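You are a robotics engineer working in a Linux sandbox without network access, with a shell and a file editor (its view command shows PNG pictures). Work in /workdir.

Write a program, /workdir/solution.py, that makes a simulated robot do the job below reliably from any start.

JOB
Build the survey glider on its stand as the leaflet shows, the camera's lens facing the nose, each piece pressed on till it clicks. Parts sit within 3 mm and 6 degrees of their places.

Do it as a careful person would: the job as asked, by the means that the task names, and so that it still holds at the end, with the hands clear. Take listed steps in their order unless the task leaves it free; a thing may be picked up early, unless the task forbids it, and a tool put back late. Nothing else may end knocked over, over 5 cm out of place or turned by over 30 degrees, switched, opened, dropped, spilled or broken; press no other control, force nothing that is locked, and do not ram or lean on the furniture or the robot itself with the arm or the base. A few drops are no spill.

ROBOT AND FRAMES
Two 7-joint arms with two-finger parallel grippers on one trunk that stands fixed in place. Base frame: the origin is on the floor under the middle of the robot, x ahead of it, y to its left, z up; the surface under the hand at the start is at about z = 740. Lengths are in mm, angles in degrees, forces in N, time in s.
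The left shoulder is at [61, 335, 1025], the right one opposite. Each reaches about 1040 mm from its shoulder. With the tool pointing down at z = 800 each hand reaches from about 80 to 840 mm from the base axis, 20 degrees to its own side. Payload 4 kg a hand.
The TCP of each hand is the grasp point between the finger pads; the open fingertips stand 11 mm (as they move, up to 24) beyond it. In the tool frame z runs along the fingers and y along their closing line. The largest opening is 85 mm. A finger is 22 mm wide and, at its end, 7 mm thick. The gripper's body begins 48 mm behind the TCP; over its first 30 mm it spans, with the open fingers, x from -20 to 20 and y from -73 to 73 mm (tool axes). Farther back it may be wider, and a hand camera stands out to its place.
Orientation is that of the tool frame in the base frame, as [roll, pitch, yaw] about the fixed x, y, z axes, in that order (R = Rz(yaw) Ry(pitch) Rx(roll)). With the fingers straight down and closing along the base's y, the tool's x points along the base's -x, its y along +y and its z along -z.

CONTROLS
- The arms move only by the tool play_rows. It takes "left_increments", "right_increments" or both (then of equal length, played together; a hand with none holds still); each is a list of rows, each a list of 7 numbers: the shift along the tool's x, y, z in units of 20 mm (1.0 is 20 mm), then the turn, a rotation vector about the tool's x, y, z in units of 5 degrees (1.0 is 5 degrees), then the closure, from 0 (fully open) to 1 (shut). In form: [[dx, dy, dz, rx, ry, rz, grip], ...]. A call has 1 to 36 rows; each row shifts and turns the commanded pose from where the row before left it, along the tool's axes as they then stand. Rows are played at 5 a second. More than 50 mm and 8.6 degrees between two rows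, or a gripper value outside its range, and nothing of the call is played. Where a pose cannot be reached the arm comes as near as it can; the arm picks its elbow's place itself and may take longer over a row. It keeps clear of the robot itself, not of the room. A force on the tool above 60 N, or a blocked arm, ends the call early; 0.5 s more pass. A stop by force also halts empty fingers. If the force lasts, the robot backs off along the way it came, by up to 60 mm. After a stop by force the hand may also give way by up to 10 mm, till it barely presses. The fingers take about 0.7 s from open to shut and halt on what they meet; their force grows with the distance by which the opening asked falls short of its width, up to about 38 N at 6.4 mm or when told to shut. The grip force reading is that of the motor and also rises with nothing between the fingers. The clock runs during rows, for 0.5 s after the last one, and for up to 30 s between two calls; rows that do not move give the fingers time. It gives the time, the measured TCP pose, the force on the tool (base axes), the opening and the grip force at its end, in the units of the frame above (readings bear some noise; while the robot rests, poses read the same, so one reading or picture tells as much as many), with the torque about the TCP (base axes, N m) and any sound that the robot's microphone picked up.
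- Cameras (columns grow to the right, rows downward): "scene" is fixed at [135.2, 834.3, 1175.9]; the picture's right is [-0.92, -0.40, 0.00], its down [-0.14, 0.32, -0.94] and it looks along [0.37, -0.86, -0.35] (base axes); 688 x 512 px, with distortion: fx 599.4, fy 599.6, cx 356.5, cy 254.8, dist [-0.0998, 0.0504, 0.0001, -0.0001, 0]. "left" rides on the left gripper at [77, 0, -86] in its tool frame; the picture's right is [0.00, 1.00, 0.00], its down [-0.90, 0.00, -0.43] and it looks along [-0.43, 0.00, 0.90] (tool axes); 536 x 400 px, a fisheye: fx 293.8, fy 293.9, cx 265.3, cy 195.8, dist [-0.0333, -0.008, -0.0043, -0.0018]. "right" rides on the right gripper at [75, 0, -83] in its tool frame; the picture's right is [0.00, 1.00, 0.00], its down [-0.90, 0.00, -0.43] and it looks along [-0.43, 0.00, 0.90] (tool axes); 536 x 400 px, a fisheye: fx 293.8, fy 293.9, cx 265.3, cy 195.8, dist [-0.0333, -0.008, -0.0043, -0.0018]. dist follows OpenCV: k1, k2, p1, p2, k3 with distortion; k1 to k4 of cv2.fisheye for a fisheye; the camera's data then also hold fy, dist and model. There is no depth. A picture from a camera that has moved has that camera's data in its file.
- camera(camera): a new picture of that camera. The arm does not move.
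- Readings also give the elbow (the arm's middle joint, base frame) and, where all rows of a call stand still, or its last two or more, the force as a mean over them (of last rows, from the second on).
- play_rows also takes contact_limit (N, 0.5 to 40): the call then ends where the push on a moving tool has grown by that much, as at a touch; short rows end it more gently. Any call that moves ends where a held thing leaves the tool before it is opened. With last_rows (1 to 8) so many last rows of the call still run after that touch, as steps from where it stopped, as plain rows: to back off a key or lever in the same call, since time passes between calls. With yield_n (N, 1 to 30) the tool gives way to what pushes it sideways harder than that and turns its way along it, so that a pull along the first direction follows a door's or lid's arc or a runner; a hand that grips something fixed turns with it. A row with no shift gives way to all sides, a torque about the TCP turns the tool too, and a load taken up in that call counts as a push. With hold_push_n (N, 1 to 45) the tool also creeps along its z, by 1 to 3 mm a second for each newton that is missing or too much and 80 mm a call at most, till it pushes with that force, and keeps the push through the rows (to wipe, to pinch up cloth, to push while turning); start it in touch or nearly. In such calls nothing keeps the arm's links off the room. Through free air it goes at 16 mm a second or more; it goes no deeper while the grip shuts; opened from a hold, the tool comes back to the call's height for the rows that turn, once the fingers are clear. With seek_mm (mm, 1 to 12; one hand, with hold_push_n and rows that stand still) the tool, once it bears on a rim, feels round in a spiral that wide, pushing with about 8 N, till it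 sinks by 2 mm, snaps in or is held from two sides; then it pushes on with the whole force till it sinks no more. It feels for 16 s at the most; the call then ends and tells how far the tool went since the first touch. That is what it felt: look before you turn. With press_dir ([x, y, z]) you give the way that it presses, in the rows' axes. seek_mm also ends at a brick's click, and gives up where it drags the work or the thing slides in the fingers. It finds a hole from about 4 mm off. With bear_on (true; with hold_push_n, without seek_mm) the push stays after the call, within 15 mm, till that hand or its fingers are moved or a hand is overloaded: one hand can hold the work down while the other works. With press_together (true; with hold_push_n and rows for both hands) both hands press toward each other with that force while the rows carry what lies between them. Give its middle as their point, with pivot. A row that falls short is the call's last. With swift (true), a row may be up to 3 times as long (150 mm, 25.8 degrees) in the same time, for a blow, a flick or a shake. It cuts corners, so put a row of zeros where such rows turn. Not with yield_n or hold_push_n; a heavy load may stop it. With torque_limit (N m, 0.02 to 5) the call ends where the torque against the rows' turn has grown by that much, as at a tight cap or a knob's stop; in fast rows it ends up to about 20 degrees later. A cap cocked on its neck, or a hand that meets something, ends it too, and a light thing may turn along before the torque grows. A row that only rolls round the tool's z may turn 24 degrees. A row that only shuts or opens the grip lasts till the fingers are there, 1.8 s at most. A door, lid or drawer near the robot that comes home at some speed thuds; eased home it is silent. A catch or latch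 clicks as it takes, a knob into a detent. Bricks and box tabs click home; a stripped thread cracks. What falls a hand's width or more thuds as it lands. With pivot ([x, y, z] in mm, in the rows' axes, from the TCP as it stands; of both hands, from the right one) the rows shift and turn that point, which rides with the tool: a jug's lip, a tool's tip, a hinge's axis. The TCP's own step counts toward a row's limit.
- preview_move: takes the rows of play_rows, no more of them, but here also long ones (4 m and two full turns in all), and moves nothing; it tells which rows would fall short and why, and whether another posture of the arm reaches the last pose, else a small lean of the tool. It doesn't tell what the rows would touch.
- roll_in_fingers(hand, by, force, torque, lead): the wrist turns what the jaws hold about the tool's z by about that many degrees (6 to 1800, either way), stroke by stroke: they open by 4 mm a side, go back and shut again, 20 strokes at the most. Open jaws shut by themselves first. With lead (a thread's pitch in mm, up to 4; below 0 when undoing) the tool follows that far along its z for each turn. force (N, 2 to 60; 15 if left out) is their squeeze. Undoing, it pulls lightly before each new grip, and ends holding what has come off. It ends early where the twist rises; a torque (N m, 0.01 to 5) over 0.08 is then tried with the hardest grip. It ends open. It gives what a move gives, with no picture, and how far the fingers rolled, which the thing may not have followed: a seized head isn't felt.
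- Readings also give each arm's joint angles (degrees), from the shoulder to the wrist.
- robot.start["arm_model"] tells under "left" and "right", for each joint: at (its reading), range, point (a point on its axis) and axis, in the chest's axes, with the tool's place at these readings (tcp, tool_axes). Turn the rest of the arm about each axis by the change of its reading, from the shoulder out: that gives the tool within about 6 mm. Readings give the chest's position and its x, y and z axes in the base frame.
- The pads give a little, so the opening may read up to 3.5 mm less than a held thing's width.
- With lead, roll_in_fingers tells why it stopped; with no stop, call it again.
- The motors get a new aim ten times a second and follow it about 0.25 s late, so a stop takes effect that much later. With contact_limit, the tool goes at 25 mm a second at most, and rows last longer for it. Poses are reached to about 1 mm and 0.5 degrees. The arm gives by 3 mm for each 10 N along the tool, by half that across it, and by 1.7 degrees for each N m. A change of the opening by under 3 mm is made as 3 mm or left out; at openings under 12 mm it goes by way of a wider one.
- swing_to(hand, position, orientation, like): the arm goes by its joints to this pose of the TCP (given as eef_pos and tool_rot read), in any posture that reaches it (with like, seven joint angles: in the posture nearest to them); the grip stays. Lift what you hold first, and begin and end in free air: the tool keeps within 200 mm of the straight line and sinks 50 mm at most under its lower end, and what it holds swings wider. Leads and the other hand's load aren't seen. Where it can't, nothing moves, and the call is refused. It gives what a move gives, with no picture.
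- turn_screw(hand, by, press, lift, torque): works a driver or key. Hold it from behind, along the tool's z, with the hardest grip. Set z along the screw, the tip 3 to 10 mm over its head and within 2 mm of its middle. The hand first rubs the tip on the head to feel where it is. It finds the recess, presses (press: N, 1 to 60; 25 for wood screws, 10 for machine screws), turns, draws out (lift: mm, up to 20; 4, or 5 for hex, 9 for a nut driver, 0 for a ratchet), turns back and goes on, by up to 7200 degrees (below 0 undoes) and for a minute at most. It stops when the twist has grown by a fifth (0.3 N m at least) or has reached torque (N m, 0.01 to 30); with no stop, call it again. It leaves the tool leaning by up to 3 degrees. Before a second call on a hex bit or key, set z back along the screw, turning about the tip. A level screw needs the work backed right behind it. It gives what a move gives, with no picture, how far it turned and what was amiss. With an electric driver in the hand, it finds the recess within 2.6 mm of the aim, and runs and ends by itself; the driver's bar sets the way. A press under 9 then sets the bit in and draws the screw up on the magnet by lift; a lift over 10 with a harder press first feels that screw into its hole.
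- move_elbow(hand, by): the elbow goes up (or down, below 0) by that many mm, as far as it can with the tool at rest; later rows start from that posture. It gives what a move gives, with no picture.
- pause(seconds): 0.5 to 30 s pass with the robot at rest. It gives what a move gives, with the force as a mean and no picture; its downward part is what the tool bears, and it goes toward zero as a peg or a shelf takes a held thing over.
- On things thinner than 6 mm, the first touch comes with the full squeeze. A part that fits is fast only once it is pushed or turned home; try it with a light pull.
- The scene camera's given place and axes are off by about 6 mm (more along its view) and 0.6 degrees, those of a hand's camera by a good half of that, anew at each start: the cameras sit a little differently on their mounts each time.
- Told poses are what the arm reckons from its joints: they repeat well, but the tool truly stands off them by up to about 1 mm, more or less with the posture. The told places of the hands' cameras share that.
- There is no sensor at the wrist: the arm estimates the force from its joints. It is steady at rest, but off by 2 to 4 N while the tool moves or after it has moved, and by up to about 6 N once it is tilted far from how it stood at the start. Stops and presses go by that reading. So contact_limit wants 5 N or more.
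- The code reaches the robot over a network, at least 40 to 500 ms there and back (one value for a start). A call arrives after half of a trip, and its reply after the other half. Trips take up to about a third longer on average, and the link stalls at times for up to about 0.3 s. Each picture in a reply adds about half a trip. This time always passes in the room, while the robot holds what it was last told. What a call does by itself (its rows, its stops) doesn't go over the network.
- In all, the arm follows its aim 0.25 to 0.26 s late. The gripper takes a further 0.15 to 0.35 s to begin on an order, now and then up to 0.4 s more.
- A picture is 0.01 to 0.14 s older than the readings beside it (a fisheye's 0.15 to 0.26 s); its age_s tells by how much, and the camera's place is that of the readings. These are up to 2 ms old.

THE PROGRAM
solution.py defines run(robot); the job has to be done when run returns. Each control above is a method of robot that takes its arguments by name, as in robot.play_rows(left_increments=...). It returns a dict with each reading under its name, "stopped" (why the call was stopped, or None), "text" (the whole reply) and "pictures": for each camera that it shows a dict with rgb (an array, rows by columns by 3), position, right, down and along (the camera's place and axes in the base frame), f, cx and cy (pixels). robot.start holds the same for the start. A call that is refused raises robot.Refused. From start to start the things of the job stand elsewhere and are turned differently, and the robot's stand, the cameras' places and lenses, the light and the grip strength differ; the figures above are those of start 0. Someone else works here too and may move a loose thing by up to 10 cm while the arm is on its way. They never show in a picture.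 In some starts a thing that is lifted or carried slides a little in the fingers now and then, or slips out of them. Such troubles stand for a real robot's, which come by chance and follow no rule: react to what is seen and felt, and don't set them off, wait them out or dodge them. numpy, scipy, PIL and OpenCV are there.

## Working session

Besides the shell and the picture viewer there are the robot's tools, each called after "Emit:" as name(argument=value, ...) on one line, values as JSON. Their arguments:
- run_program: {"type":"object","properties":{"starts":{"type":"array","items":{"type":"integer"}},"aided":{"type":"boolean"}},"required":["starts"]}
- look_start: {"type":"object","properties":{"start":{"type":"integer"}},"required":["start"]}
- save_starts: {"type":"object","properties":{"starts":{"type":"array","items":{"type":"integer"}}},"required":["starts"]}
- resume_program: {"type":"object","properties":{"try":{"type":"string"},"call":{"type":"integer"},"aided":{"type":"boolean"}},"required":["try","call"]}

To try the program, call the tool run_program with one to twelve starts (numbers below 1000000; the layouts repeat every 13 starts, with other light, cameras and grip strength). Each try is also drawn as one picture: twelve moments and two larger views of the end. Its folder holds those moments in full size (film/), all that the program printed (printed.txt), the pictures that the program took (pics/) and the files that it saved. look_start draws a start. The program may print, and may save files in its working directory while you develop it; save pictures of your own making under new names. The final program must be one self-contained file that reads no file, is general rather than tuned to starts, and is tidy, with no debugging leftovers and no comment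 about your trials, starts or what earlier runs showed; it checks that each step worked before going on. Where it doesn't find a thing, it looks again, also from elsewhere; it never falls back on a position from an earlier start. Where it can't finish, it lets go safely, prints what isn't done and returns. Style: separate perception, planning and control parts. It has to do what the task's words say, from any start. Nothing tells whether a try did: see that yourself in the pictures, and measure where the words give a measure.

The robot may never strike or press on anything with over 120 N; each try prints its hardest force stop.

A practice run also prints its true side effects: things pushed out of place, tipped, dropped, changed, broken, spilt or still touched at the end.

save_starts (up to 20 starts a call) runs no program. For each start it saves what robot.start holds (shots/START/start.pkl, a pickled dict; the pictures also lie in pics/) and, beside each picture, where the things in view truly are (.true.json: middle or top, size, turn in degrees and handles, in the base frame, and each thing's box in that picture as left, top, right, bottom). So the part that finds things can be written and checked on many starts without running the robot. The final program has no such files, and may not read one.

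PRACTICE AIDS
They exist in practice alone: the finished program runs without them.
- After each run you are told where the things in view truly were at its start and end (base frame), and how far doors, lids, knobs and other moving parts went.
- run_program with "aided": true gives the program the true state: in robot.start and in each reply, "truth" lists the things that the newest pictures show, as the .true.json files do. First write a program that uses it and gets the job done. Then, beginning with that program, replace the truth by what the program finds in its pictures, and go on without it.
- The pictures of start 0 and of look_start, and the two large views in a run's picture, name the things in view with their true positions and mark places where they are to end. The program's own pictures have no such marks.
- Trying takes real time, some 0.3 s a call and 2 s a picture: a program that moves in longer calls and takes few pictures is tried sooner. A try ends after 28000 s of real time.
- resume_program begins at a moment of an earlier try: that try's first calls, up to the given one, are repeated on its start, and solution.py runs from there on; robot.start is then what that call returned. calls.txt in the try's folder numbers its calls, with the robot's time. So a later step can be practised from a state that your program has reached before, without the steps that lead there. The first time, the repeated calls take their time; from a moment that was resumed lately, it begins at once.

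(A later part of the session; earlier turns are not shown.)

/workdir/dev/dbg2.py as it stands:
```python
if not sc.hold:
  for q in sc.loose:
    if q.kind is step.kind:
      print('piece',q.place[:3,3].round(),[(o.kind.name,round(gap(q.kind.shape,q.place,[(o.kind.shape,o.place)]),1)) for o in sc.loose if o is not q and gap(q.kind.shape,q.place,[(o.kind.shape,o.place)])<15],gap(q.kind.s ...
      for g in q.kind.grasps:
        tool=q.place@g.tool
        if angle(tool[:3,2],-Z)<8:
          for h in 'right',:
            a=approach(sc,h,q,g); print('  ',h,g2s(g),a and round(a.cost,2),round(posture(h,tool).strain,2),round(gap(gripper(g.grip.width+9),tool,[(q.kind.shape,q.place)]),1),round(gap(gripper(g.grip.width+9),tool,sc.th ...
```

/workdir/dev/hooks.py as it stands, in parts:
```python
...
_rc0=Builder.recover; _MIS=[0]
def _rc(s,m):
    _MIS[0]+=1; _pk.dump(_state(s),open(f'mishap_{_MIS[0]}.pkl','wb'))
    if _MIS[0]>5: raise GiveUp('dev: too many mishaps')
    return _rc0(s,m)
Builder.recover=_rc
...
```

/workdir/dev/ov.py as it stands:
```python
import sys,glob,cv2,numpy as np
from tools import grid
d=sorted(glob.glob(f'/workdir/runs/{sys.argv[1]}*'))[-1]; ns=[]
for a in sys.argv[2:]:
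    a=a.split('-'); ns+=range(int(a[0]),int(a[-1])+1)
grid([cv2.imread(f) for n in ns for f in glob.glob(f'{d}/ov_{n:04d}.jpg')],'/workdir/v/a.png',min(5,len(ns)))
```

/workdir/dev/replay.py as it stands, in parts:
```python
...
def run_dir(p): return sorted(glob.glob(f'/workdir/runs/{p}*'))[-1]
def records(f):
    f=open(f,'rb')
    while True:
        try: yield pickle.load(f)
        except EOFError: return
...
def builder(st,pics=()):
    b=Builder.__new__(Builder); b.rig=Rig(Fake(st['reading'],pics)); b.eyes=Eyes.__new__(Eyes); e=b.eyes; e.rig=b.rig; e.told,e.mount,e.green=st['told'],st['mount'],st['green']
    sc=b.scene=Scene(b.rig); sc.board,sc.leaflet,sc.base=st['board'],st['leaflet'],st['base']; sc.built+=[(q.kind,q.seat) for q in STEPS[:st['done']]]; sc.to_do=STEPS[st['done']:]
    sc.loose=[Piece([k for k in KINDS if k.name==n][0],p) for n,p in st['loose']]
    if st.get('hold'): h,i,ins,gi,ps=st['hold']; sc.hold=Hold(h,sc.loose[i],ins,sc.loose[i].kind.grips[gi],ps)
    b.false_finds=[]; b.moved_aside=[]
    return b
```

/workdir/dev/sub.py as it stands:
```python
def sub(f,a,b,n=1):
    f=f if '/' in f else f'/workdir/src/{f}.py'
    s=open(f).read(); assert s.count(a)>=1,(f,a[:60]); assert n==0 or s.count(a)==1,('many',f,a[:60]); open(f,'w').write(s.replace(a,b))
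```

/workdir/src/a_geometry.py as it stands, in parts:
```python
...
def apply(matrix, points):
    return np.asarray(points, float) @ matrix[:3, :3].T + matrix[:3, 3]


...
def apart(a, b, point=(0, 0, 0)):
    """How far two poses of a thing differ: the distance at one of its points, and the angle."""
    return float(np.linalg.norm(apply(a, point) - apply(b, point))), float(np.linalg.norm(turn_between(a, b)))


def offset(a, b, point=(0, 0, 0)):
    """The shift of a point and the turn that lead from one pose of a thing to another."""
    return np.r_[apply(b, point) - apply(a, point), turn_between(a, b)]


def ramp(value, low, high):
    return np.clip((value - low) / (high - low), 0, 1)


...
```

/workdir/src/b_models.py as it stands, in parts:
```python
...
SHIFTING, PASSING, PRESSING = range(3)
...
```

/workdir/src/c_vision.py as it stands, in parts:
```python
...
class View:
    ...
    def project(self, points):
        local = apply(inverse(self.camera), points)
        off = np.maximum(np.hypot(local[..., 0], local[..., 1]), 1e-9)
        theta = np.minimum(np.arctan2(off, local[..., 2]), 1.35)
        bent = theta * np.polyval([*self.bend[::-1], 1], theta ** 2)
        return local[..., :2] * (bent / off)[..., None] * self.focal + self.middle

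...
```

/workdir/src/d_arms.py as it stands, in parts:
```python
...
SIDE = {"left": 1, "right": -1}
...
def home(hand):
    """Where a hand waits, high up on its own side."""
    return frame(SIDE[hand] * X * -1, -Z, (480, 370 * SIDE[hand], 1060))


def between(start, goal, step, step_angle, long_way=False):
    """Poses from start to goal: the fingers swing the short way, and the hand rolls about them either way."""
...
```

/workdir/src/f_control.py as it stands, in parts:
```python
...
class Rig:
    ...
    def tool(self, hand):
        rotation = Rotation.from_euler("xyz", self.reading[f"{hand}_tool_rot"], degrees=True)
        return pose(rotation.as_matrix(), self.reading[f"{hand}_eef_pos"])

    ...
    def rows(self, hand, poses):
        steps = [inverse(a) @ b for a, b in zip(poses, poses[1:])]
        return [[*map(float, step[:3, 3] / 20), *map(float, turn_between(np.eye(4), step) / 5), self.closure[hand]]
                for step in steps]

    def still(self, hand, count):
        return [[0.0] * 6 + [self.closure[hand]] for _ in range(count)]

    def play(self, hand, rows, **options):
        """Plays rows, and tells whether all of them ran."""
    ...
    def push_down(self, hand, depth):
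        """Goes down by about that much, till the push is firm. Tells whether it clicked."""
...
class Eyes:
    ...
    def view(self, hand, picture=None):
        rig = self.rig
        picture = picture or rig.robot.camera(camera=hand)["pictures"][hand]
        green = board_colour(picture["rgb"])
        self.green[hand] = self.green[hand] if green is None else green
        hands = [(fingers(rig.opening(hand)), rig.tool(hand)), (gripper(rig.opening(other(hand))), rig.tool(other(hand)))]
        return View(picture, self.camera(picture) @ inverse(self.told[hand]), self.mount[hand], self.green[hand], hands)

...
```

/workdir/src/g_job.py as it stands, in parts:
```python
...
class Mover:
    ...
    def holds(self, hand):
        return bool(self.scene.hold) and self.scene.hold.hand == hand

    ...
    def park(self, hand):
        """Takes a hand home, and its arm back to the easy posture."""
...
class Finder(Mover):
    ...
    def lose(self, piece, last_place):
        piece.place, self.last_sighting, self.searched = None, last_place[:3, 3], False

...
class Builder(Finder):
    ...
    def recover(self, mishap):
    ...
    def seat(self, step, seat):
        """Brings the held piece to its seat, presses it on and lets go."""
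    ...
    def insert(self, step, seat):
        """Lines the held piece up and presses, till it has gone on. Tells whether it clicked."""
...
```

```bash
cd /workdir; python3 dev/ov.py 016 55-72; cat src/c_vision.py
```

```text
# ======================================================================================================
# Perception: pictures, colours and outline fitting
# ======================================================================================================

BOARD_GREEN = np.array([81.0, 100.0, 88.7], np.float32)


def board_colour(rgb):
    """The colour of the board in a picture, or None if it shows too little of it."""
    small = cv2.resize(rgb, None, fx=0.25, fy=0.25, interpolation=cv2.INTER_AREA).reshape(-1, 3) + 4.0
    red, blue = np.log(small[:, 0] / small[:, 1]), np.log(small[:, 2] / small[:, 1])
    green = (red < -0.03) & (red > -0.55) & (blue < 0.03) & (blue > -0.45) & (small[:, 1] > 35)
    return np.median(small[green], 0) if green.mean() > 0.03 else None


def likeness(colour, rgb):
    """How much (0 to 1) balanced pixels look like one of the kit's colours."""
    a, b = np.log(rgb[..., 0] / rgb[..., 1]), np.log(rgb[..., 2] / rgb[..., 1])
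    light = np.log(rgb.max(-1) / BOARD_GREEN[1])
    if colour == "blue":
        return ramp(b, 0.12, 0.3) * ramp(b - a, 0.25, 0.5)
    if colour == "red":
        return ramp(a, 0.15, 0.35) * ramp(b + 0.25 * a, -0.15, 0.0)
    if colour == "orange":
        return ramp(a, 0.3, 0.45) * ramp(-b - 0.25 * a, 0.0, 0.2)
    if colour == "yellow":
        return ramp(-b, 0.45, 0.7) * ramp(a, 0.48, 0.36)
    if colour == "teal":
        return ramp(-a, 0.35, 0.55) * ramp(np.abs(b + 0.02), 0.27, 0.17)
    if colour == "green":
        return ramp(-a, 0.28, 0.42) * ramp(-b, 0.2, 0.32)
    if colour == "board":
        return ramp(-a, 0.04, 0.14) * ramp(-a, 0.6, 0.45) * ramp(b, 0.12, 0.02)
    if colour == "wood":
        return ramp(a, 0.0, 0.08) * ramp(a - b, 0.12, 0.25) * ramp(a, 0.5, 0.38)
    neutral = ramp(a, -0.17, -0.07) * ramp(a - b, 0.33, 0.2) * ramp(b - a, 0.4, 0.25)
    if colour == "white":
        return neutral * ramp(light, -0.3, 0.5)
    if colour == "grey":
        return np.maximum(neutral * ramp(light, 1.0, 0.6), ramp(light, -0.9, -1.3))
    return np.maximum(neutral * ramp(light, 0.5, 0.2), ramp(light, -0.9, -1.3))


def pixel_grid(size):
    return np.stack(np.meshgrid(np.arange(size[1]), np.arange(size[0])), -1).astype(float)


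class View:
    """A hand camera's fisheye picture, balanced on the board's green.

    mount is the camera's pose in the tool frame; hands are the (shape, pose) of the hands that may hide things.
    """

    def __init__(self, picture, tool, mount, green, hands=()):
        self.rgb = (picture["rgb"].astype(np.float32) + 4) * (BOARD_GREEN / green).astype(np.float32)
        self.focal = np.array([picture["f"], picture["fy"]])
        self.middle = np.array([picture["cx"], picture["cy"]])
        self.bend = np.asarray(picture["dist"], float)
        self.tool, self.mount, self.hands, self.maps = tool, mount, list(hands), {}

    @property
    def camera(self):
        return self.tool @ self.mount

    @property
    def eye(self):
        return self.camera[:3, 3]

    def seen_from(self, tool, hands):
        """The same picture, taken to be made with the hand elsewhere."""
        view = copy.copy(self)
        view.tool, view.hands = tool, hands
        return view

    def project(self, points):
        local = apply(inverse(self.camera), points)
        off = np.maximum(np.hypot(local[..., 0], local[..., 1]), 1e-9)
        theta = np.minimum(np.arctan2(off, local[..., 2]), 1.35)
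        bent = theta * np.polyval([*self.bend[::-1], 1], theta ** 2)
        return local[..., :2] * (bent / off)[..., None] * self.focal + self.middle

    def ground(self, pixels, height):
        """Where the rays through pixels meet a level plane; far away for those that don't."""
        off = (pixels - self.middle) / self.focal
        theta = np.linspace(0, 1.35, 200)
        theta = np.interp(np.linalg.norm(off, axis=-1), theta * np.polyval([*self.bend[::-1], 1], theta ** 2), theta)
        rays = np.concatenate([unit(off) * np.sin(theta)[..., None], np.cos(theta)[..., None]], -1)
        rays = rays @ self.camera[:3, :3].T
        return self.eye + rays * (height - self.eye[2]) / np.minimum(rays[..., 2:], -1e-3)

    def patch(self, solid, place):
        """The polygon that a solid covers in the picture."""
        points = apply(place, solid.skin if solid.radius > 60 else solid.corners)
        return cv2.convexHull(self.project(points).astype(np.float32))[:, 0]

    def uncovered(self, things, margin=2):
        """The mask of the pixels that show neither a hand nor one of these (shape, pose)."""
        pixels = pixel_grid(self.rgb.shape)
        mask = self.shows(pixels).astype(np.uint8)
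        for shape, place in [*things, *self.hands]:
            for solid in shape.solids:
                if (apply(place, solid.centre) - self.eye) @ self.camera[:3, 2] > 15:
                    cv2.fillConvexPoly(mask, self.patch(solid, place).round().astype(np.int32), 0)
        return cv2.erode(mask, np.ones((2 * margin + 1,) * 2, np.uint8)) > 0

    def alike(self, colour):
        if colour not in self.maps:
            self.maps[colour] = likeness(colour, cv2.GaussianBlur(self.rgb, (0, 0), 0.8)).astype(np.float32)
        return self.maps[colour]

    def shows(self, pixels, margin=4):
        height, width = self.rgb.shape[:2]
        inside = (pixels > margin).all(-1) & (pixels < [width - margin, height - margin]).all(-1)
        return inside & (np.linalg.norm(pixels - self.middle, axis=-1) < 0.53 * width - margin)

    def sample(self, pixels):
        """The colours at a 2-D array of pixels."""
        return cv2.remap(self.rgb, pixels.astype(np.float32), None, cv2.INTER_LINEAR,
                         borderMode=cv2.BORDER_REPLICATE)


@dataclass
class Body:
    """A shape being fitted. It is expected at prior, within slack (mm, then degrees) along the given axes."""
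    shape: Shape
    place: np.ndarray
    slack: tuple = (20, 20, 20, 30, 30, 30)
    axes: np.ndarray = field(default_factory=lambda: np.eye(3))
    pivot: np.ndarray = None
    support: float = 0.0
    evidence: float = 0.0
    seen: float = 0.0
    traces: list = None

    def __post_init__(self):
        self.prior = self.place.copy()
        self.pivot = self.shape.centre if self.pivot is None else np.asarray(self.pivot, float)


def outline(view, shape, place, blockers=()):
    """The visible points of a shape's outline, as a list of (solid, indices into its points)."""
    eye = apply(inverse(place), view.eye)
    found, aims, colours = [], [], []
    for solid in shape.solids:
        if solid.colour is not None:
            facing = np.einsum("ijk,ik->ij", solid.sides, eye - solid.points) > 0
            index = np.nonzero(facing[:, 0] != facing[:, 1])[0]
            index = index[view.shows(view.project(apply(place, solid.points[index])))]
            found.append((solid, index))
            aims.append(solid.points[index] + 0.5 * outward(solid, index, eye))
            colours += [solid.colour] * len(index)
    aims, colours = apply(place, np.vstack(aims)) - view.eye, np.array(colours, str)
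    rays, depth = unit(aims), np.linalg.norm(aims, axis=1)
    free = np.ones(len(rays), bool)
    for other, other_place in [(shape, place), *blockers, *view.hands]:
        there = inverse(other_place)
        other_eye, other_rays = apply(there, view.eye), rays @ there[:3, :3].T
        for solid in other.solids:
            entry = solid.entry(other_eye, other_rays)
            free &= ~((entry < depth - 1) | (np.isfinite(entry) & (colours == solid.colour)))
    splits = np.split(free, np.cumsum([len(index) for _, index in found])[:-1])
    return [(solid, index[keep]) for (solid, index), keep in zip(found, splits) if keep.any()]


def outward(solid, index, eye):
    """Unit vectors across the line of sight that point out of a solid at points of its outline."""
    normal = unit(np.cross(solid.steps[index], solid.points[index] - eye))
    return normal * np.sign((normal * solid.sides[index].sum(1)).sum(1))[:, None]


class Trace:
    """The outline of a body in one view, and the edges of the picture that go with it."""

    def __init__(self, view, body, blockers):
        self.view, self.body = view, body
        self.parts = outline(view, body.shape, body.place, blockers)
        eye = apply(inverse(body.place), view.eye)
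        none = [np.zeros((0, 3))]
        self.points = np.vstack(none + [solid.points[index] for solid, index in self.parts])
        steps = np.vstack(none + [solid.steps[index] for solid, index in self.parts])
        out = np.vstack(none + [outward(solid, index, eye) for solid, index in self.parts])
        self.colours = np.array([solid.colour for solid, index in self.parts for _ in index], str)
        pixels = self.pixels()
        along = self.pixels(steps) - pixels
        self.length = np.linalg.norm(along, axis=1)
        self.normal = unit(along[:, ::-1] * [1, -1])
        self.normal *= np.sign((self.normal * (self.pixels(out) - pixels)).sum(1))[:, None]
        self.edges, self.trust = pixels, np.zeros(len(pixels))

    def pixels(self, aside=0.0):
        return self.view.project(apply(self.body.place, self.points + aside))

    def search(self, reach):
        """Looks across the outline, up to reach pixels, for the edge where the body's colour ends."""
        if not len(self.points):
            return
        pixels, steps = self.pixels(), np.arange(-reach - 4, reach + 5)
        line = pixels[:, None] + steps[:, None] * self.normal[:, None]
        side = (self.normal[:, ::-1] * [0.7, -0.7])[:, None]
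        profile = (self.view.sample(line + side) + self.view.sample(line - side)) / 2
        alike = np.zeros(profile.shape[:2])
        for colour in np.unique(self.colours):
            alike[self.colours == colour] = likeness(colour, profile[self.colours == colour])
        change = np.linalg.norm(profile[:, 2:] - profile[:, :-2], axis=2) / (profile[:, 1:-1].mean(2) + 60)
        before, here, after = change[:, 2:-4], change[:, 3:-3], change[:, 4:-2]
        inner = np.maximum(alike[:, 1:-7], np.maximum(alike[:, 2:-6], alike[:, 3:-5]))
        outer = np.minimum(alike[:, 6:-2], alike[:, 7:-1])
        trust = (here >= before) & (here > after)
        trust = trust * ramp(here, 0.03, 0.14) * ramp(inner - outer, -0.1, 0.6) * (0.25 + 0.75 * inner)
        merit = trust * np.sqrt(here) * np.exp(-0.6 * (steps[4:-4] / reach) ** 2)
        pick = np.arange(len(line)), merit.argmax(1)
        fine = 0.5 * (after[pick] - before[pick]) / np.maximum(2 * here[pick] - before[pick] - after[pick], 1e-6)
        self.edges = pixels + (steps[4:-4][pick[1]] + np.clip(fine, -0.5, 0.5))[:, None] * self.normal
        self.trust = trust[pick]

    def misses(self):
        return ((self.edges - self.pixels()) * self.normal).sum(1)

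    def slopes(self, pivot):
        """How the outline moves across itself for a shift of the body and for a turn about a point (base axes)."""
        points = apply(self.body.place, self.points)
        pixels = self.view.project(points + np.vstack([np.zeros(3), 0.1 * np.eye(3)])[:, None])
        by_shift = 10 * ((pixels[1:] - pixels[0]) * self.normal).sum(-1).T
        return np.hstack([by_shift, np.radians(np.cross(points - pivot, by_shift))])

    def weights(self, spread):
        return self.trust * np.minimum(self.length / 3, 1.5) / ((1 + (self.misses() / spread) ** 2) * (0.3 + spread)) ** 2


def fit(bodies, views, blockers=(), reaches=(10, 5, 3, 2), loose=()):
    """Moves the bodies till their outlines lie on the edges in all views, and rates each body.

    loose lists (views, slack): the common mount of these views is fitted too, within that slack about the TCP.
    """
    group = {view: len(bodies) + i for i, (members, _) in enumerate(loose) for view in members}
    mounts = [members[0].mount for members, _ in loose]
    for reach in reaches:
        traces = [(i, Trace(view, body, [*blockers, *[(b.shape, b.place) for b in bodies if b is not body]]))
                  for i, body in enumerate(bodies) for view in views]
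        for spread in (0.7 * reach, 0.35 * reach):
            for _, trace in traces:
                trace.search(reach)
            for _ in range(2):
                stiffness = [np.kron(np.eye(2), b.axes) / np.square(b.slack) @ np.kron(np.eye(2), b.axes.T) for b in bodies]
                stiffness += [np.diag(1 / np.square(slack)) for _, slack in loose]
                matrix = block_diag(*stiffness)
                pull = matrix @ np.concatenate(
                    [offset(b.place, b.prior, b.pivot) for b in bodies]
                    + [offset(np.eye(4), mount @ inverse(members[0].mount)) for mount, (members, _) in zip(mounts, loose)])
                for i, trace in traces:
                    slopes = np.zeros((len(trace.points), len(pull) // 6, 6))
                    slopes[:, i] = trace.slopes(apply(bodies[i].place, bodies[i].pivot))
                    if trace.view in group:
                        tool = trace.view.tool
                        slopes[:, group[trace.view]] = -trace.slopes(tool[:3, 3]) @ np.kron(np.eye(2), tool[:3, :3])
                    slopes = slopes.reshape(-1, len(pull))
                    weighted = slopes.T * trace.weights(spread)
                    matrix, pull = matrix + weighted @ slopes, pull + weighted @ trace.misses()
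                steps = np.linalg.solve(matrix, pull).reshape(-1, 6)
                for body, step in zip(bodies, steps):
                    body.place = shift(step[:3]) @ turn(step[3:], apply(body.place, body.pivot)) @ body.place
                for view, i in group.items():
                    view.mount = shift(steps[i, :3]) @ turn(steps[i, 3:]) @ view.mount
    for i, body in enumerate(bodies):
        rate(body, [trace for j, trace in traces if j == i])


def rate(body, traces):
    """Sets how many pixels of a body's outline are in view, the share of them that lies on edges, and the
    evidence for the body: what lies on edges less what doesn't, with the small second colours counted extra."""
    length = np.concatenate([trace.length for trace in traces])
    colours = np.concatenate([trace.colours for trace in traces])
    agree = np.concatenate([trace.trust * np.exp(-0.5 * (trace.misses() / 1.1) ** 2) for trace in traces])
    body.traces, body.seen = traces, float(length.sum())
    body.support = float(length @ agree / max(body.seen, 1.0))
    body.evidence = float(length * np.where(colours == body.shape.solids[0].colour, 1, 2) @ (agree - 0.35))
```

View /workdir/v/a.png

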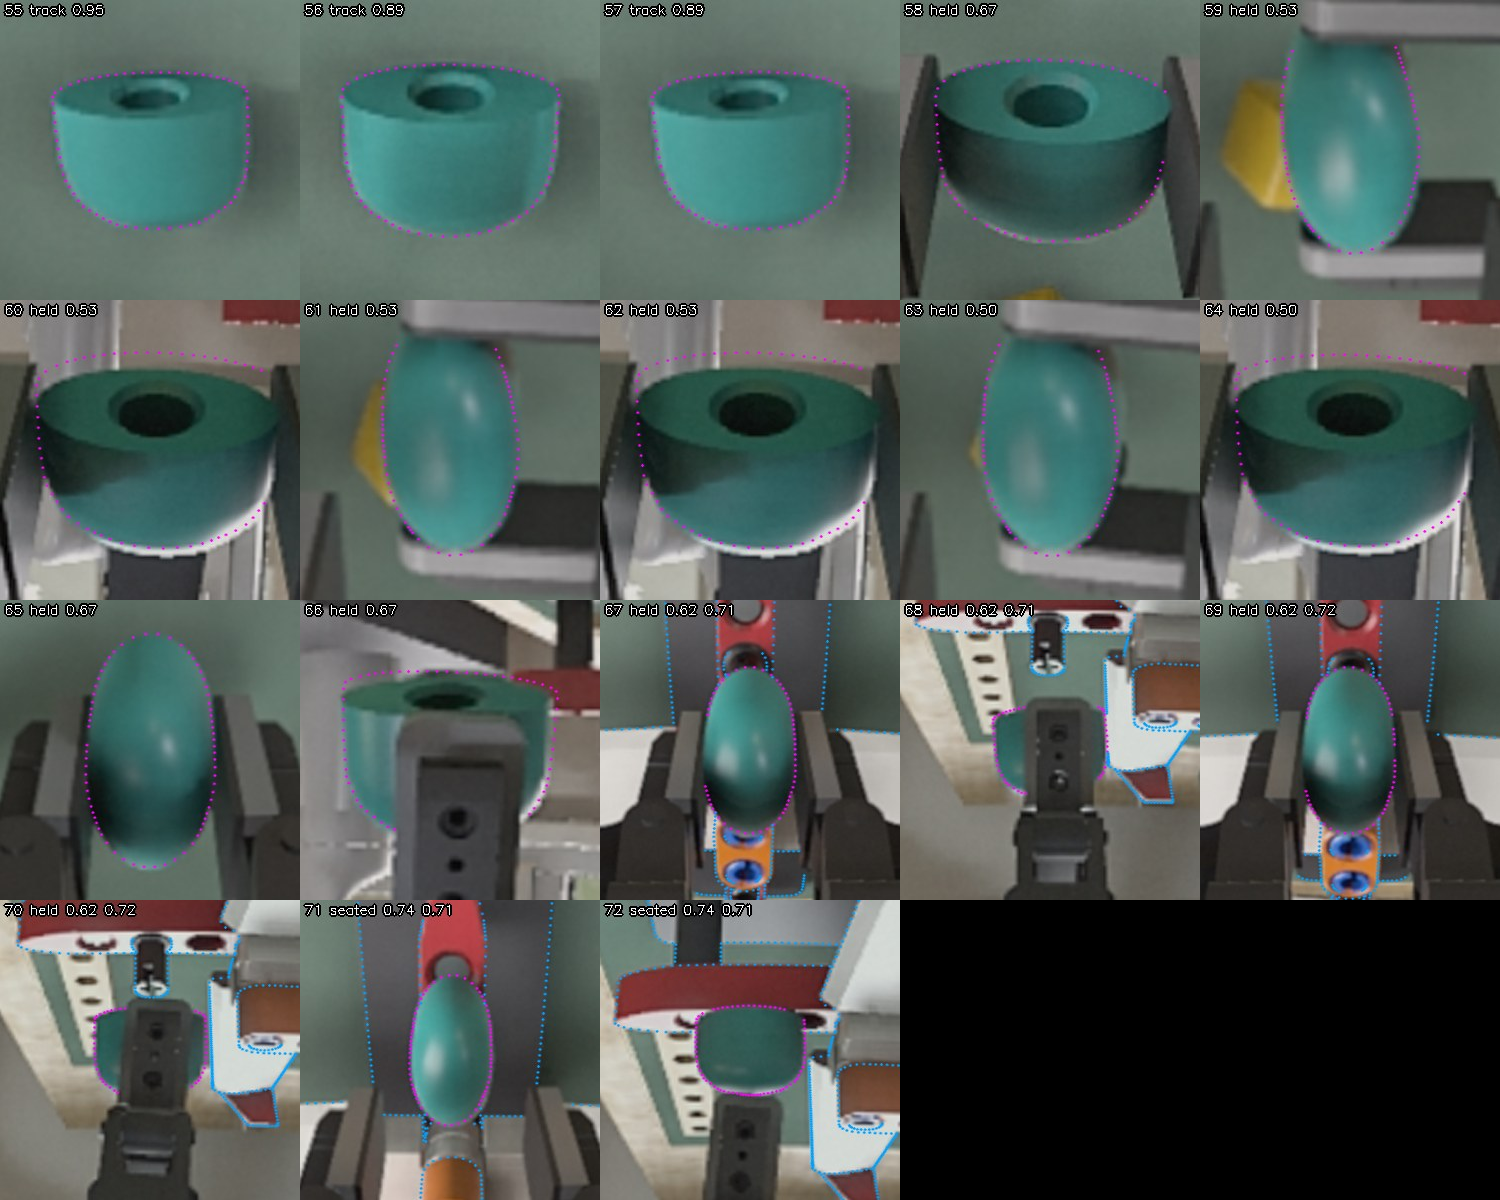

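```bash
cd /workdir; cat dev/replay.py; cat src/c2_search.py
```

```text
"""helpers to replay sights offline"""
from tools import *
S=load('a_geometry','b_models','c_vision','c2_search','c3_measure','d_arms','e_plan','f_control','g_job'); from sol import *
import glob
def run_dir(p): return sorted(glob.glob(f'/workdir/runs/{p}*'))[-1]
def records(f):
    f=open(f,'rb')
    while True:
        try: yield pickle.load(f)
        except EOFError: return
class Fake:
    def __init__(s,reading,pics): s.start=reading; s.pics=list(pics)
    def camera(s,camera):
        p=s.pics.pop(0)[camera]; return {'pictures':{camera:{**p,'rgb':cv2.imdecode(p['rgb'],1) if p['rgb'].ndim<3 else p['rgb']}}}
def builder(st,pics=()):
    b=Builder.__new__(Builder); b.rig=Rig(Fake(st['reading'],pics)); b.eyes=Eyes.__new__(Eyes); e=b.eyes; e.rig=b.rig; e.told,e.mount,e.green=st['told'],st['mount'],st['green']
    sc=b.scene=Scene(b.rig); sc.board,sc.leaflet,sc.base=st['board'],st['leaflet'],st['base']; sc.built+=[(q.kind,q.seat) for q in STEPS[:st['done']]]; sc.to_do=STEPS[st['done']:]
    sc.loose=[Piece([k for k in KINDS if k.name==n][0],p) for n,p in st['loose']]
    if st.get('hold'): h,i,ins,gi,ps=st['hold']; sc.hold=Hold(h,sc.loose[i],ins,sc.loose[i].kind.grips[gi],ps)
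    b.false_finds=[]; b.moved_aside=[]
    return b

# ======================================================================================================
# Perception: finding things
# ======================================================================================================

def calibrate_on_pads(views):
    """Shifts the common mount of one open hand's views till the finger pads stand where the pictures show them."""
    rest = Shape([solid for i, solid in enumerate(fingers(85).solids) if i not in (0, 5)])
    pads = Body(PADS, np.eye(4), (6, 6, 6, 0.01, 0.01, 0.01))
    fit([pads], [view.seen_from(np.eye(4), [(rest, np.eye(4))]) for view in views], reaches=(20, 12, 6, 3, 2))
    for view in views:
        view.mount = shift(-pads.place[:3, 3]) @ view.mount


def calibrate_on_board(board, view_sets):
    """Turns each hand's mount about the pads till all views agree on the board. Gives the board's pose."""
    body = Body(Shape(BOARD.solids + RACK.solids), board, (5, 5, 0.1, 0.01, 0.01, 2))
    fit([body], sum(view_sets, []), reaches=(6, 4, 3),
        loose=[(views, (0.01, 0.01, 0.01, 0.1, 0.1, 0.1)) for views in view_sets])
    return body.place


def top_view(views, colour, corner, cell, size):
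    """A map of the board's plane: for each cell, how much of the views that show it see the colour there (0 to 1)."""
    cells = np.dstack([pixel_grid(size) * cell + corner, np.full(size, BOARD_TOP)])
    total, weight = np.zeros(size), np.full(size, 1e-3)
    for view in views:
        pixels = view.project(cells).astype(np.float32)
        free = view.uncovered([]).astype(np.float32)
        share = cv2.remap(free, pixels, None, cv2.INTER_NEAREST) * unit(view.eye - cells)[..., 2] ** 4
        total, weight = total + share * cv2.remap(view.alike(colour), pixels, None, cv2.INTER_LINEAR), weight + share
    return (total / weight).astype(np.float32)


def find_board(views):
    """The pose of the board, with x pointing away from the robot, or None."""
    corner, cell = np.array([0.0, -800.0]), 5.0
    green, tried = top_view(views, "board", corner, cell, (320, 220)), []
    for yaw in range(-30, 31, 2):
        points = np.dstack([(pixel_grid((201, 141)) - (70, 100)) * cell, np.zeros((201, 141))])
        inside, near = (over_board(points, turn(Z * yaw), margin) for margin in (-4, 25))
        _, score, _, at = cv2.minMaxLoc(cv2.matchTemplate(green, (2.0 * inside - near).astype(np.float32), cv2.TM_CCORR))
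        tried.append((score, shift((*(np.add(at, (70, 100)) * cell + corner), BOARD_TOP)) @ turn(Z * yaw)))
    board = Body(Shape(BOARD.solids + RACK.solids), max(tried, key=lambda entry: entry[0])[1], (30, 30, 0.01, 0.01, 0.01, 10))
    fit([board], views, reaches=(20, 10, 5, 3))
    return board.place if board.support > 0.2 else None


def find_leaflet(views, board):
    """The pose of the leaflet, which leans on its easel behind the board."""
    across, up = np.meshgrid(np.linspace(-1.15, 1.15, 17), np.linspace(-0.15, 1.15, 11))
    points = np.stack([148 * up, 210 * across, 8 + 257 * up], -1).reshape(-1, 3)
    sign = np.where((np.abs(across) < 1) & (up > 0) & (up < 1), 1.0, -1.0).ravel()
    places = [board @ shift((x, y, TABLE_TOP - BOARD_TOP)) @ turn(Z * yaw) for x in range(130, 280, 15)
              for y in range(-210, 211, 20) for yaw in range(-20, 21, 5)]
    points, scores = np.array([apply(place, points) for place in places]), 0.0
    for view in views:
        paper = (cv2.blur(view.alike("white"), (7, 7)) - 0.35) * view.uncovered([])
        seen = cv2.remap(paper, view.project(points).astype(np.float32), None, cv2.INTER_NEAREST)
        scores = scores + seen @ sign
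    leaflet = Body(LEAFLET, places[np.argmax(scores)], (15, 15, 0.01, 0.01, 0.01, 5))
    fit([leaflet], views, reaches=(12, 6, 3))
    return leaflet.place


def over_board(points, board, margin=0.0):
    return (np.abs(apply(inverse(board), points)[..., :2]) < np.add((150, 390), margin)).all(-1)


def ground_level(points, board, margin=0.0):
    return np.where(over_board(points, board, margin), BOARD_TOP, TABLE_TOP)


def filled(view, colour):
    """The likeness of a view's pixels to a colour, with the beam's holes and rings filled in."""
    size = 15 if colour == "red" else 3
    return cv2.morphologyEx(view.alike(colour), cv2.MORPH_CLOSE, cv2.getStructuringElement(cv2.MORPH_ELLIPSE, (size,) * 2))


def patches(view, colour, free, board):
    """The pixels of each patch of a colour on or near the board."""
    mask = cv2.morphologyEx(((filled(view, colour) > 0.5) & free).astype(np.uint8), cv2.MORPH_OPEN, np.ones((3, 3), np.uint8))
    count, labels, stats, _ = cv2.connectedComponentsWithStats(mask)
    for label in np.nonzero(stats[1:, cv2.CC_STAT_AREA] >= 40)[0] + 1:
        pixels = np.argwhere(labels == label)[:, ::-1]
        points = view.ground(pixels, BOARD_TOP + 8)
        keep = over_board(points, board @ shift(X * 60), 160) & (unit(view.eye - points)[:, 2] > 0.6)
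        if keep.sum() >= 40:
            yield pixels[keep]


def stencils(view, shape, place, zoom):
    """Pictures of a shape, one for each of its colours: +1 on it, -1 just around it. Also their corner's pixel."""
    solids = sorted(shape.solids, key=lambda solid: -np.linalg.norm(apply(place, solid.centre) - view.eye))
    polygons = [view.patch(solid, place) * zoom for solid in solids]
    corner = np.floor(np.vstack(polygons).min(0)) - 3
    size = (np.ceil(np.vstack(polygons).max(0)) + 4 - corner).astype(int)
    covered = np.zeros(size[::-1], np.uint8)
    for polygon in polygons:
        cv2.fillConvexPoly(covered, ((polygon - corner) * 8).round().astype(np.int32), 1, shift=3)
    rim = cv2.dilate(covered, np.ones((5, 5), np.uint8)) - covered
    return (covered - 0.7 * rim).astype(np.float32), corner


def guesses(view, kind, pixels, free, board):
    """Resting poses in which a kind of piece would cover a patch, best first."""
    spot = view.ground(pixels.mean(0), BOARD_TOP + 8)
    size = kind.shape.radius * view.focal[0] / np.linalg.norm(spot - view.eye)
    if not 0.08 * size ** 2 < len(pixels) < 14 * size ** 2:
        return []
    zoom = min(1.0, 30 / size)
    low, high = (pixels.min(0) - 2 * size - 12) * zoom, (pixels.max(0) + 2 * size + 12) * zoom
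    picture = cv2.warpAffine(cv2.GaussianBlur((filled(view, kind.colour) - 0.5) * free, (0, 0), 0.4 / zoom),
                             np.array([[zoom, 0, -low[0]], [0, zoom, -low[1]]]), tuple(np.ceil(high - low).astype(int)))
    found = []
    for rank, up in enumerate(kind.ups):
        rest = shift((*spot[:2], ground_level(spot, board)))
        tried = []
        for yaw in np.linspace(0, 360, 4 * int(np.clip(kind.shape.radius / 5, 6, 18)), endpoint=False):
            place = rest @ turn(Z * yaw) @ kind.resting(up)
            stencil, corner = stencils(view, kind.shape, place, zoom)
            if (np.array(stencil.shape) <= picture.shape).all():
                _, score, _, at = cv2.minMaxLoc(cv2.matchTemplate(picture, stencil, cv2.TM_CCORR))
                middle = apply(place, kind.shape.centre)
                moved = view.ground(view.project(middle) + (at + low - corner) / zoom, middle[2])
                tried.append((2 * score / np.abs(stencil).sum(), yaw, shift(moved - middle) @ place))
        kept = []
        for score, yaw, place in sorted(tried, key=lambda entry: -entry[0]):
            if score > 0.3 and len(kept) < (4 if rank == 0 else 2) and not any(similar(kind, place, p) for _, p in kept):
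                kept.append((score - 0.03 * (rank > 0), place))
        found += kept
    found.sort(key=lambda entry: -entry[0])
    return [place for score, place in found if score > found[0][0] - 0.15]


def similar(kind, a, b):
    """Whether two poses of a piece differ so little that a fit would lead from one to the other."""
    return any(distance < 10 and twist < 35
               for distance, twist in (apart(a @ twin, b, kind.shape.centre) for twin in kind.twins))


def best_views(views, shape, place, count=4):
    """Those of the views that show a placed shape, nearest first."""
    middle = apply(place, shape.centre)
    showing = [view for view in views if view.shows(view.project(middle), 12)]
    return sorted(showing, key=lambda view: np.linalg.norm(middle - view.eye))[:count]


def refine(kind, place, views, blockers, slack=(15, 15, 4, 5, 5, 20)):
    """The fitted body of a piece that lies near a pose."""
    body = Body(kind.shape, place, slack)
    views = best_views(views, kind.shape, place)
    if views:
        fit([body], views, blockers, reaches=(8, 4, 3, 2))
    return body


def end_over_end(kind, place):
    """The pose of a pin with its ends changed over."""
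    return place @ turn(Y * 180, kind.shape.centre)


def remeasure(kind, place, views, blockers):
    """Like refine, but also tries the poses that a fit can't reach: slid along the piece, or a long pin reversed."""
    best = refine(kind, place, views, blockers)
    lengthwise = np.eye(3)[np.ptp(kind.shape.corners, axis=0).argmax()]
    for slide in (10, -10):
        if best.support < 0.7:
            rival = refine(kind, best.place @ shift(slide * lengthwise), views, blockers)
            best = rival if rival.evidence > best.evidence + 3 else best
    if kind is LONG_PIN:
        rival = refine(kind, end_over_end(kind, best.place), views, blockers)
        best = rival if rival.evidence > best.evidence + 3 else best
    return best


def sightings(colour, views, known, board):
    """The patches of a colour that no known (shape, pose) explains, as (view, pixels, free mask), clearest first."""
    confusing = [(shape, place) for shape, place in known if shape in (LEAFLET, STAND.shape) or shape is not RACK
                 and (colour == "dark" or any(solid.colour == colour for solid in shape.solids))]
    found = []
    for view in views:
        free, whole = view.uncovered(confusing), view.uncovered([], 5)
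        for pixels in patches(view, colour, free, board):
            spot = view.ground(pixels.mean(0), BOARD_TOP)
            cut, outside = not whole[pixels[:, 1], pixels[:, 0]].all(), not over_board(spot, board)
            found.append((np.linalg.norm(spot - view.eye) + 200 * cut + 200 * outside, view, pixels, free))
    return [sighting[1:] for sighting in sorted(found, key=lambda sighting: sighting[0])]


def discover(wanted, views, known, board):
    """Finds pieces of one colour beside the known (shape, pose); wanted lists a kind for each piece.

    Gives (kind, body): first the sure finds, then doubtful ones that don't overlap these.
    """
    wanted, sure, doubtful, tried_spots = list(wanted), [], [], []
    for view, pixels, free in sightings(wanted[0].colour, views, known, board):
        while wanted:
            taken = [(kind.shape, body.place) for kind, body in sure]
            free = free & view.uncovered(taken)
            pixels = pixels[free[pixels[:, 1], pixels[:, 0]]]
            spot = view.ground(pixels.mean(0), BOARD_TOP + 8) if len(pixels) >= 40 else None
            if spot is None or sum(np.linalg.norm(spot - tried_spot) < 15 for tried_spot in tried_spots) >= 2:
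                break
            tried_spots.append(spot)
            tried = [(kind, refine(kind, place, views, known + taken)) for kind in KINDS if kind.colour == wanted[0].colour
                     for place in guesses(view, kind, pixels, free, board)]
            kind, body = max(tried, key=lambda entry: entry[1].evidence, default=(None, None))
            if kind not in wanted or body.support < 0.3:
                break
            body = remeasure(kind, body.place, views, known + taken)
            if body.support < 0.62 or not over_board(body.place[:3, 3], board, 20) and body.support < 0.7:
                doubtful += [(kind, body)] * (body.support > 0.42)
                break
            sure.append((kind, body))
            wanted.remove(kind)
    for kind, body in sorted(doubtful, key=lambda entry: -entry[1].evidence):
        if kind in wanted and gap(kind.shape, body.place, [(k.shape, b.place) for k, b in sure]) > -3:
            sure.append((kind, body))
            wanted.remove(kind)
    return sure
```

```bash
cd /workdir/dev; cat > /tmp/c1.py <<'E'
import sys; sys.path.insert(0,'/workdir/dev')
from replay import *
for name,n0,a,k,st,pics in records(run_dir('016')+'/sights.pkl'):
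    if n0==59:
        st=pickle.loads(st); b=builder(st,pics); vs=[b.eyes.view(h) for h in a]
        v=vs[1]; H=b.scene.hold; T=v.tool@H.inside
        for p in [(12,0,0),(-12,0,0),(0,9,0),(0,-9,0),(0,11,10),(0,-11,10),(0,0,28)]:
            u=v.project(apply(T,p)).round().astype(int); c=v.rgb[u[1],u[0]]; print(p,u,c.round(),np.log(c[0]/c[1]).round(2),np.log(c[2]/c[1]).round(2))
E
python3 /tmp/c1.py
```

```text
(12, 0, 0) [298 247] [18. 55. 43.] -1.11 -0.25
(-12, 0, 0) [240 244] [20. 56. 45.] -1.02 -0.23
(0, 9, 0) [268 259] [20. 58. 47.] -1.06 -0.22
(0, -9, 0) [269 233] [22. 58. 44.] -0.96 -0.29
(0, 11, 10) [267 281] [35. 78. 79.] -0.8 0.0
(0, -11, 10) [268 248] [ 5. 10.  8.] -0.67 -0.24
(0, 0, 28) [266 292] [33. 82. 82.] -0.91 -0.01
```

```bash
cd /workdir; for d in runs/010* runs/014*; do echo $d $(stat -c '%w | %y' $d/log.txt | cut -c12-19,50-57) $(ls -t --time-style=full-iso -l $d/ov_* | sed -n '1p;$p' | awk '{print $7}' | cut -c1-8) $(tail -1 $d/log.txt); done; nproc; ps aux --sort=-%cpu | head -5
```

```text
runs/010_start1 13:21:4213:22:29 r home 38.7 [-43. 24. -56. 84. 20. 82. 76.] [-45. 23. -58. 86. 19. 82. 76.] [1.1 0.3] None
runs/010_start2 13:21:0713:21:53 r home 32.6 [-43. 24. -56. 84. 20. 82. 76.] [-44. 23. -58. 86. 19. 82. 75.] [1.2 0.2] None
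runs/010_start3 13:21:4413:22:34 r home 43.6 [-42. 24. -55. 84. 20. 82. 77.] [-44. 23. -58. 86. 19. 82. 75.] [1.4 0.2] None
runs/010_start4 13:21:0713:21:59 r home 37.9 [-42. 24. -56. 84. 20. 82. 76.] [-44. 23. -58. 86. 19. 82. 76.] [1.3 0.2] None
runs/010_start5 13:21:0713:22:02 r home 42.0 [-43. 25. -57. 84. 21. 82. 76.] [-44. 23. -58. 86. 19. 82. 76.] [0.8 0.2] None
runs/010_start6 13:21:0713:22:00 r home 37.0 [-43. 25. -57. 84. 20. 82. 76.] [-44. 23. -58. 86. 19. 82. 76.] [1. 0.2] None
runs/014_start3 15:09:0115:42:09 15:42:02 15:10:23 1101.4 end cpu 93
runs/014_start4 15:09:0115:14:59 15:14:07 15:10:30 231.0 end cpu 38
2
USER       PID %CPU %MEM    VSZ   RSS TTY      STAT START   TIME COMMAND
root         1  0.2  0.3  65368 13400 ?        S<Ll 12:18   0:42 /process_api --firecracker-init --addr 0.0.0.0:2024 --max-ws-buffer-size 32768 --block-local-connections --log-vsock-port 5002 --control-vsock-port 5001 --listen-vsock-port 2024 --tcp-readiness-only --auth-required
root      3934  0.2  0.0      0     0 ?        I    16:06   0:03 [kdamond.0]
root      3993  0.0  0.0      0     0 ?        I    16:25   0:00 [kworker/0:1-events]ls: cannot access 'runs/010_start1/ov_*': No such file or directory
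ls: cannot access 'runs/010_start2/ov_*': No such file or directory
ls: cannot access 'runs/010_start3/ov_*': No such file or directory
ls: cannot access 'runs/010_start4/ov_*': No such file or directory
ls: cannot access 'runs/010_start5/ov_*': No such file or directory
ls: cannot access 'runs/010_start6/ov_*': No such file or directory
```

```bash
cd /workdir; cat > /tmp/e1.py <<'E'
import sys; sys.path.insert(0,'dev')
from sub import sub
sub('c_vision','''        return ramp(-a, 0.35, 0.55) * ramp(np.abs(b + 0.02), 0.27, 0.17)''','''        return ramp(-a, 0.35, 0.55) * ramp(b, 0.25, 0.15) * ramp(b - 0.25 * a, -0.16, -0.06)''')
sub('f_control','''        poses = between(self.aim[hand], goal, step, min(8.0, step / 3), long_way)
        self.play(hand, self.rows(hand, poses) + self.still(hand, 2), **options)
        tool = self.tool(hand)
        distance, twist = apart(tool, goal)
        arrived = distance < 4 and twist < 3
        followed = arrived and not self.reading["stopped"]
        self.aim[hand] = between(goal, tool, distance / 1.9 + 1e-6, 90)[1] if followed else tool
        return arrived
''','''        for long_way in (long_way, False):
            poses = between(self.aim[hand], goal, step, min(8.0, step / 3), long_way)
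            ran = self.play(hand, self.rows(hand, poses) + self.still(hand, 2), **options)
            tool = self.tool(hand)
            distance, twist = apart(tool, goal)
            arrived = distance < 4 and twist < 3
            self.aim[hand] = between(goal, tool, distance / 1.9 + 1e-6, 90)[1] if ran and arrived else tool
            if arrived or not ran or distance > 15:
                break
        return arrived
''')
sub('g_job','''            distance, twist = apart(place, seat)
            if distance < 2.5 and twist < 5 and (placing.clicked or presses > 1):''','''            error = offset(seat, place)
            if (np.linalg.norm(error[:2]) < 2.5 and error[2] < 2.5 and np.linalg.norm(error[3:]) < 5
                    and (placing.clicked or presses > 1)):''')
sub('g_job','''rig.push_down(hand, max(place[2, 3] - seat[2, 3], 0))''','''rig.push_down(hand, max(error[2], 0))''')
sub('g_job','''                self.recover(mishap)
''','''                self.recover(mishap, start_afresh=mishaps % 3 == 0)
''')
sub('g_job','''    def recover(self, mishap):
        scene = self.scene
        if scene.hold and isinstance(mishap, Slip):
            self.lose(scene.hold.piece, self.rig.tool(scene.hold.hand))
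            scene.hold = None
        for hand in SIDE:
            if not self.holds(hand):
                with contextlib.suppress(Mishap):
                    self.park(hand)
''','''    def recover(self, mishap, start_afresh):
        """Takes the empty hands home. To start afresh, a held piece is taken there too, and then put down."""
        scene = self.scene
        if scene.hold and isinstance(mishap, Slip):
            self.lose(scene.hold.piece, self.rig.tool(scene.hold.hand))
            scene.hold = None
        if scene.hold and start_afresh:
            scene.hold.grip = replace(scene.hold.grip, use=SHIFTING)
        for hand in sorted(SIDE, key=self.holds):
            if start_afresh or not self.holds(hand):
                with contextlib.suppress(Mishap):
                    self.park(hand)
''')
E
python3 /tmp/e1.py; sed -i 's/def _rc(s,m):/def _rc(s,m,**k):/; s/return _rc0(s,m)/return _rc0(s,m,**k)/; s/_MIS\[0\]>5/_MIS[0]>9/' dev/hooks.py; cat dev/plan1.py; cd dev; DBG=red timeout 500 python3 plan1.py 2
```

```text
from tools import *
S=load('a_geometry','b_models','c_vision','c2_search','d_arms','e_plan'); from sol import *
class Arms:
    def __init__(s): s.t={h:home(h) for h in SIDE}; s.o={h:85 for h in SIDE}; s.q={}
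    def tool(s,h): return s.t[h]
    def opening(s,h): return s.o[h]
    def joints(s,h):
        if h not in s.q or s.q[h][0] is not s.t[h]: s.q[h]=(s.t[h],posture(h,s.t[h]).joints)
        return s.q[h][1]
mount=pose(frame(np.array([-.9,0,-.43]),np.array([-.43,0,.9]))[:3,:3],(77,0,-86))
def g2s(g): return f"g{g.family[0].tips if 1 else ''}{'XYZ'[np.abs(g.grip.closing).argmax()]} l{g.family[1]}"
for st in map(int,sys.argv[1:]):
    board,leaf,res=pickle.load(open(f'v/det{st}.pkl','rb')); arms=Arms(); sc=Scene(arms); sc.board,sc.leaflet=board,leaf
    for n,p in res:
        if n=='stand': sc.base=p@shift(Z*POST_HEIGHT)
        else: [q for q in sc.loose if q.kind.name==n and q.place is None][0].place=p
    print('== start',st); moved=[]
    def go(h,goal,op=None):
        global line
        t=time.time(); r=plan_route(sc,h,goal,max(arms.o[h],op or 0))
        if r is None and apart(arms.t[other(h)],home(other(h)))[0]>5: line+=' park'; go(other(h),home(other(h))); r=plan_route(sc,h,goal,max(arms.o[h],op or 0))
        if r is None and apart(arms.t[h],home(h))[0]>5: line+=' SELFPARK'; arms.t[h]=home(h); r=plan_route(sc,h,goal,max(arms.o[h],op or 0))
        if r is None and os.environ.get('WHY'):
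            q=arms.joints(h); print('WHY',h,'goal',goal[:3,3].round(),goal[:3,2].round(2),posture(h,goal).joints.round(),round(posture(h,goal).strain,2),'touch',arms_touch({h:goal,other(h):arms.t[other(h)]}))
            for T in between(arms.t[h],goal,20,6)[1:]:
                q2=follow(h,q,[T]); print('   ',None if q2 is None else q2.round(),round(min(gap(s_,p_,sc.obstacles()+sc.hand(other(h))) for s_,p_ in sc.hand(h,T,max(arms.o[h],op or 0)))),arms_touch({h:T,other(h):arms.t[other(h)]}))
                if q2 is None: break
                q=q2
        0; line+=f" [{'NONE' if r is None else len(r)}{'L' if r and any(l for _,l in r) else ''}{' %.0fs'%(time.time()-t) if time.time()-t>2 else ''}]"; arms.t[h]=goal; arms.o[h]=op or arms.o[h]
    for step in STEPS:
        t0=time.time(); line=f'{step.name[:18]:18}'
        for it in range(12):
            pl=StepPlanner(sc,step)
            if os.environ.get('DBG') and os.environ['DBG'] in step.name: exec(open('dev/dbg2.py').read())
            if not sc.hold:
                mine=[q for q in sc.loose if q.kind is step.kind]; p=pl.pick(mine); aside=overshadowed(sc,step,[q for q in sc.loose if q not in mine and q not in moved])
                if not aside and (not p or p.cost>NUDGING_COST): aside=blocking(sc,mine,[q for q in sc.loose if q not in moved])
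                if aside: p=plan_pick(sc,[aside]); moved.append(aside); line+=' ASIDE '+aside.kind.name
                if not p: line+=' NO PICK'; break
                line+=f" pick {p.hand[0]} {g2s(p.grasp)} c{p.cost:.1f}"; go(other(p.hand),home(other(p.hand)),85); go(p.hand,backed_off(p.tool,p.opening,sc.things()),p.opening)
                sc.hold=Hold(p.hand,p.piece,inverse(p.tool)@p.piece.place,p.grasp.grip); p.piece.place=None; arms.t[p.hand]=shift(Z*35)@p.tool; arms.o[p.hand]=p.grasp.grip.width; continue
            H=sc.hold; h=H.hand
            if not aside and H.grip.use==PRESSING and (s:=pl.seating(h,H.inside,H.grip.width)):
                tool=sc.base@s.seat@inverse(H.inside); line+=f" seat {h[0]} c{s.cost:.1f}"; go(h,shift(Z*(step.stroke+15))@tool)
                v=next(viewpoints(sc,other(h),mount,apply(sc.base@s.seat,Z*(step.stroke+8)),apply(arms.t[h],mount[:3,3])),None)
                if v is None: line+=' NO VIEW'
                else: line+=f" v{posture(other(h),v).strain:.1f}"; go(other(h),v,85)
                if step.kind is BEAM: sc.base=sc.base@s.seat
                sc.to_do.remove(step); sc.built.append((step.kind,step.seat)); sc.loose.remove(H.piece); sc.hold=None; arms.t[h]=shift(Z*70)@tool; arms.o[h]=H.grip.width+10; go(other(h),home(other(h))); break
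            if not aside and H.grip.use and (m:=pl.meeting(h,H.inside,H.grip.width,arms.t[h][:3,3])):
                line+=f" meet {g2s(m.grasp)} c{m.cost:.1f} z{m.place[2,3]:.0f}"; go(h,m.place@inverse(H.inside)); go(other(h),m.place@m.grasp.tool@shift(-Z*65),m.grasp.grip.width+14)
                arms.t[other(h)]=m.place@m.grasp.tool; arms.o[other(h)]=m.grasp.grip.width; arms.t[h]=arms.t[h]@shift(-Z*60); arms.o[h]=H.grip.width+12; sc.hold=Hold(other(h),H.piece,inverse(m.grasp.tool),m.grasp.grip); continue
            _p=StepPlanner.pick
            def pp(self,pcs,*a,**k):
                r=_p(self,pcs,*a,**k)
                if r is None and os.environ.get('PD'): print('fail',pcs[0].place.round(2)[:3].tolist(),(lambda q:q and (q.cost,g2s(q.grasp)))(_p(self,pcs)))
                return r
            StepPlanner.pick=pp; r=plan_put_down(sc); StepPlanner.pick=_p; line+=' PUTDOWN' 
            if r is None: line+=' NONE'; break
            go(h,shift(Z*25)@r@inverse(H.inside)); H.piece.place=r; sc.hold=None
        import re
        if os.environ.get('ALL') or re.search(r'NO|SELF|PUT|c([5-9]|\d\d)\.|l-?[12]0|\ds\]',line) or time.time()-t0>6: print(line,f'({time.time()-t0:.0f}s)',flush=True)Traceback (most recent call last):
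  File "/workdir/dev/plan1.py", line 13, in <module>
    board,leaf,res=pickle.load(open(f'v/det{st}.pkl','rb')); arms=Arms(); sc=Scene(arms); sc.board,sc.leaflet=board,leaf
                               ~~~~^^^^^^^^^^^^^^^^^^^^^^^
FileNotFoundError: [Errno 2] No such file or directory: 'v/det2.pkl'
```

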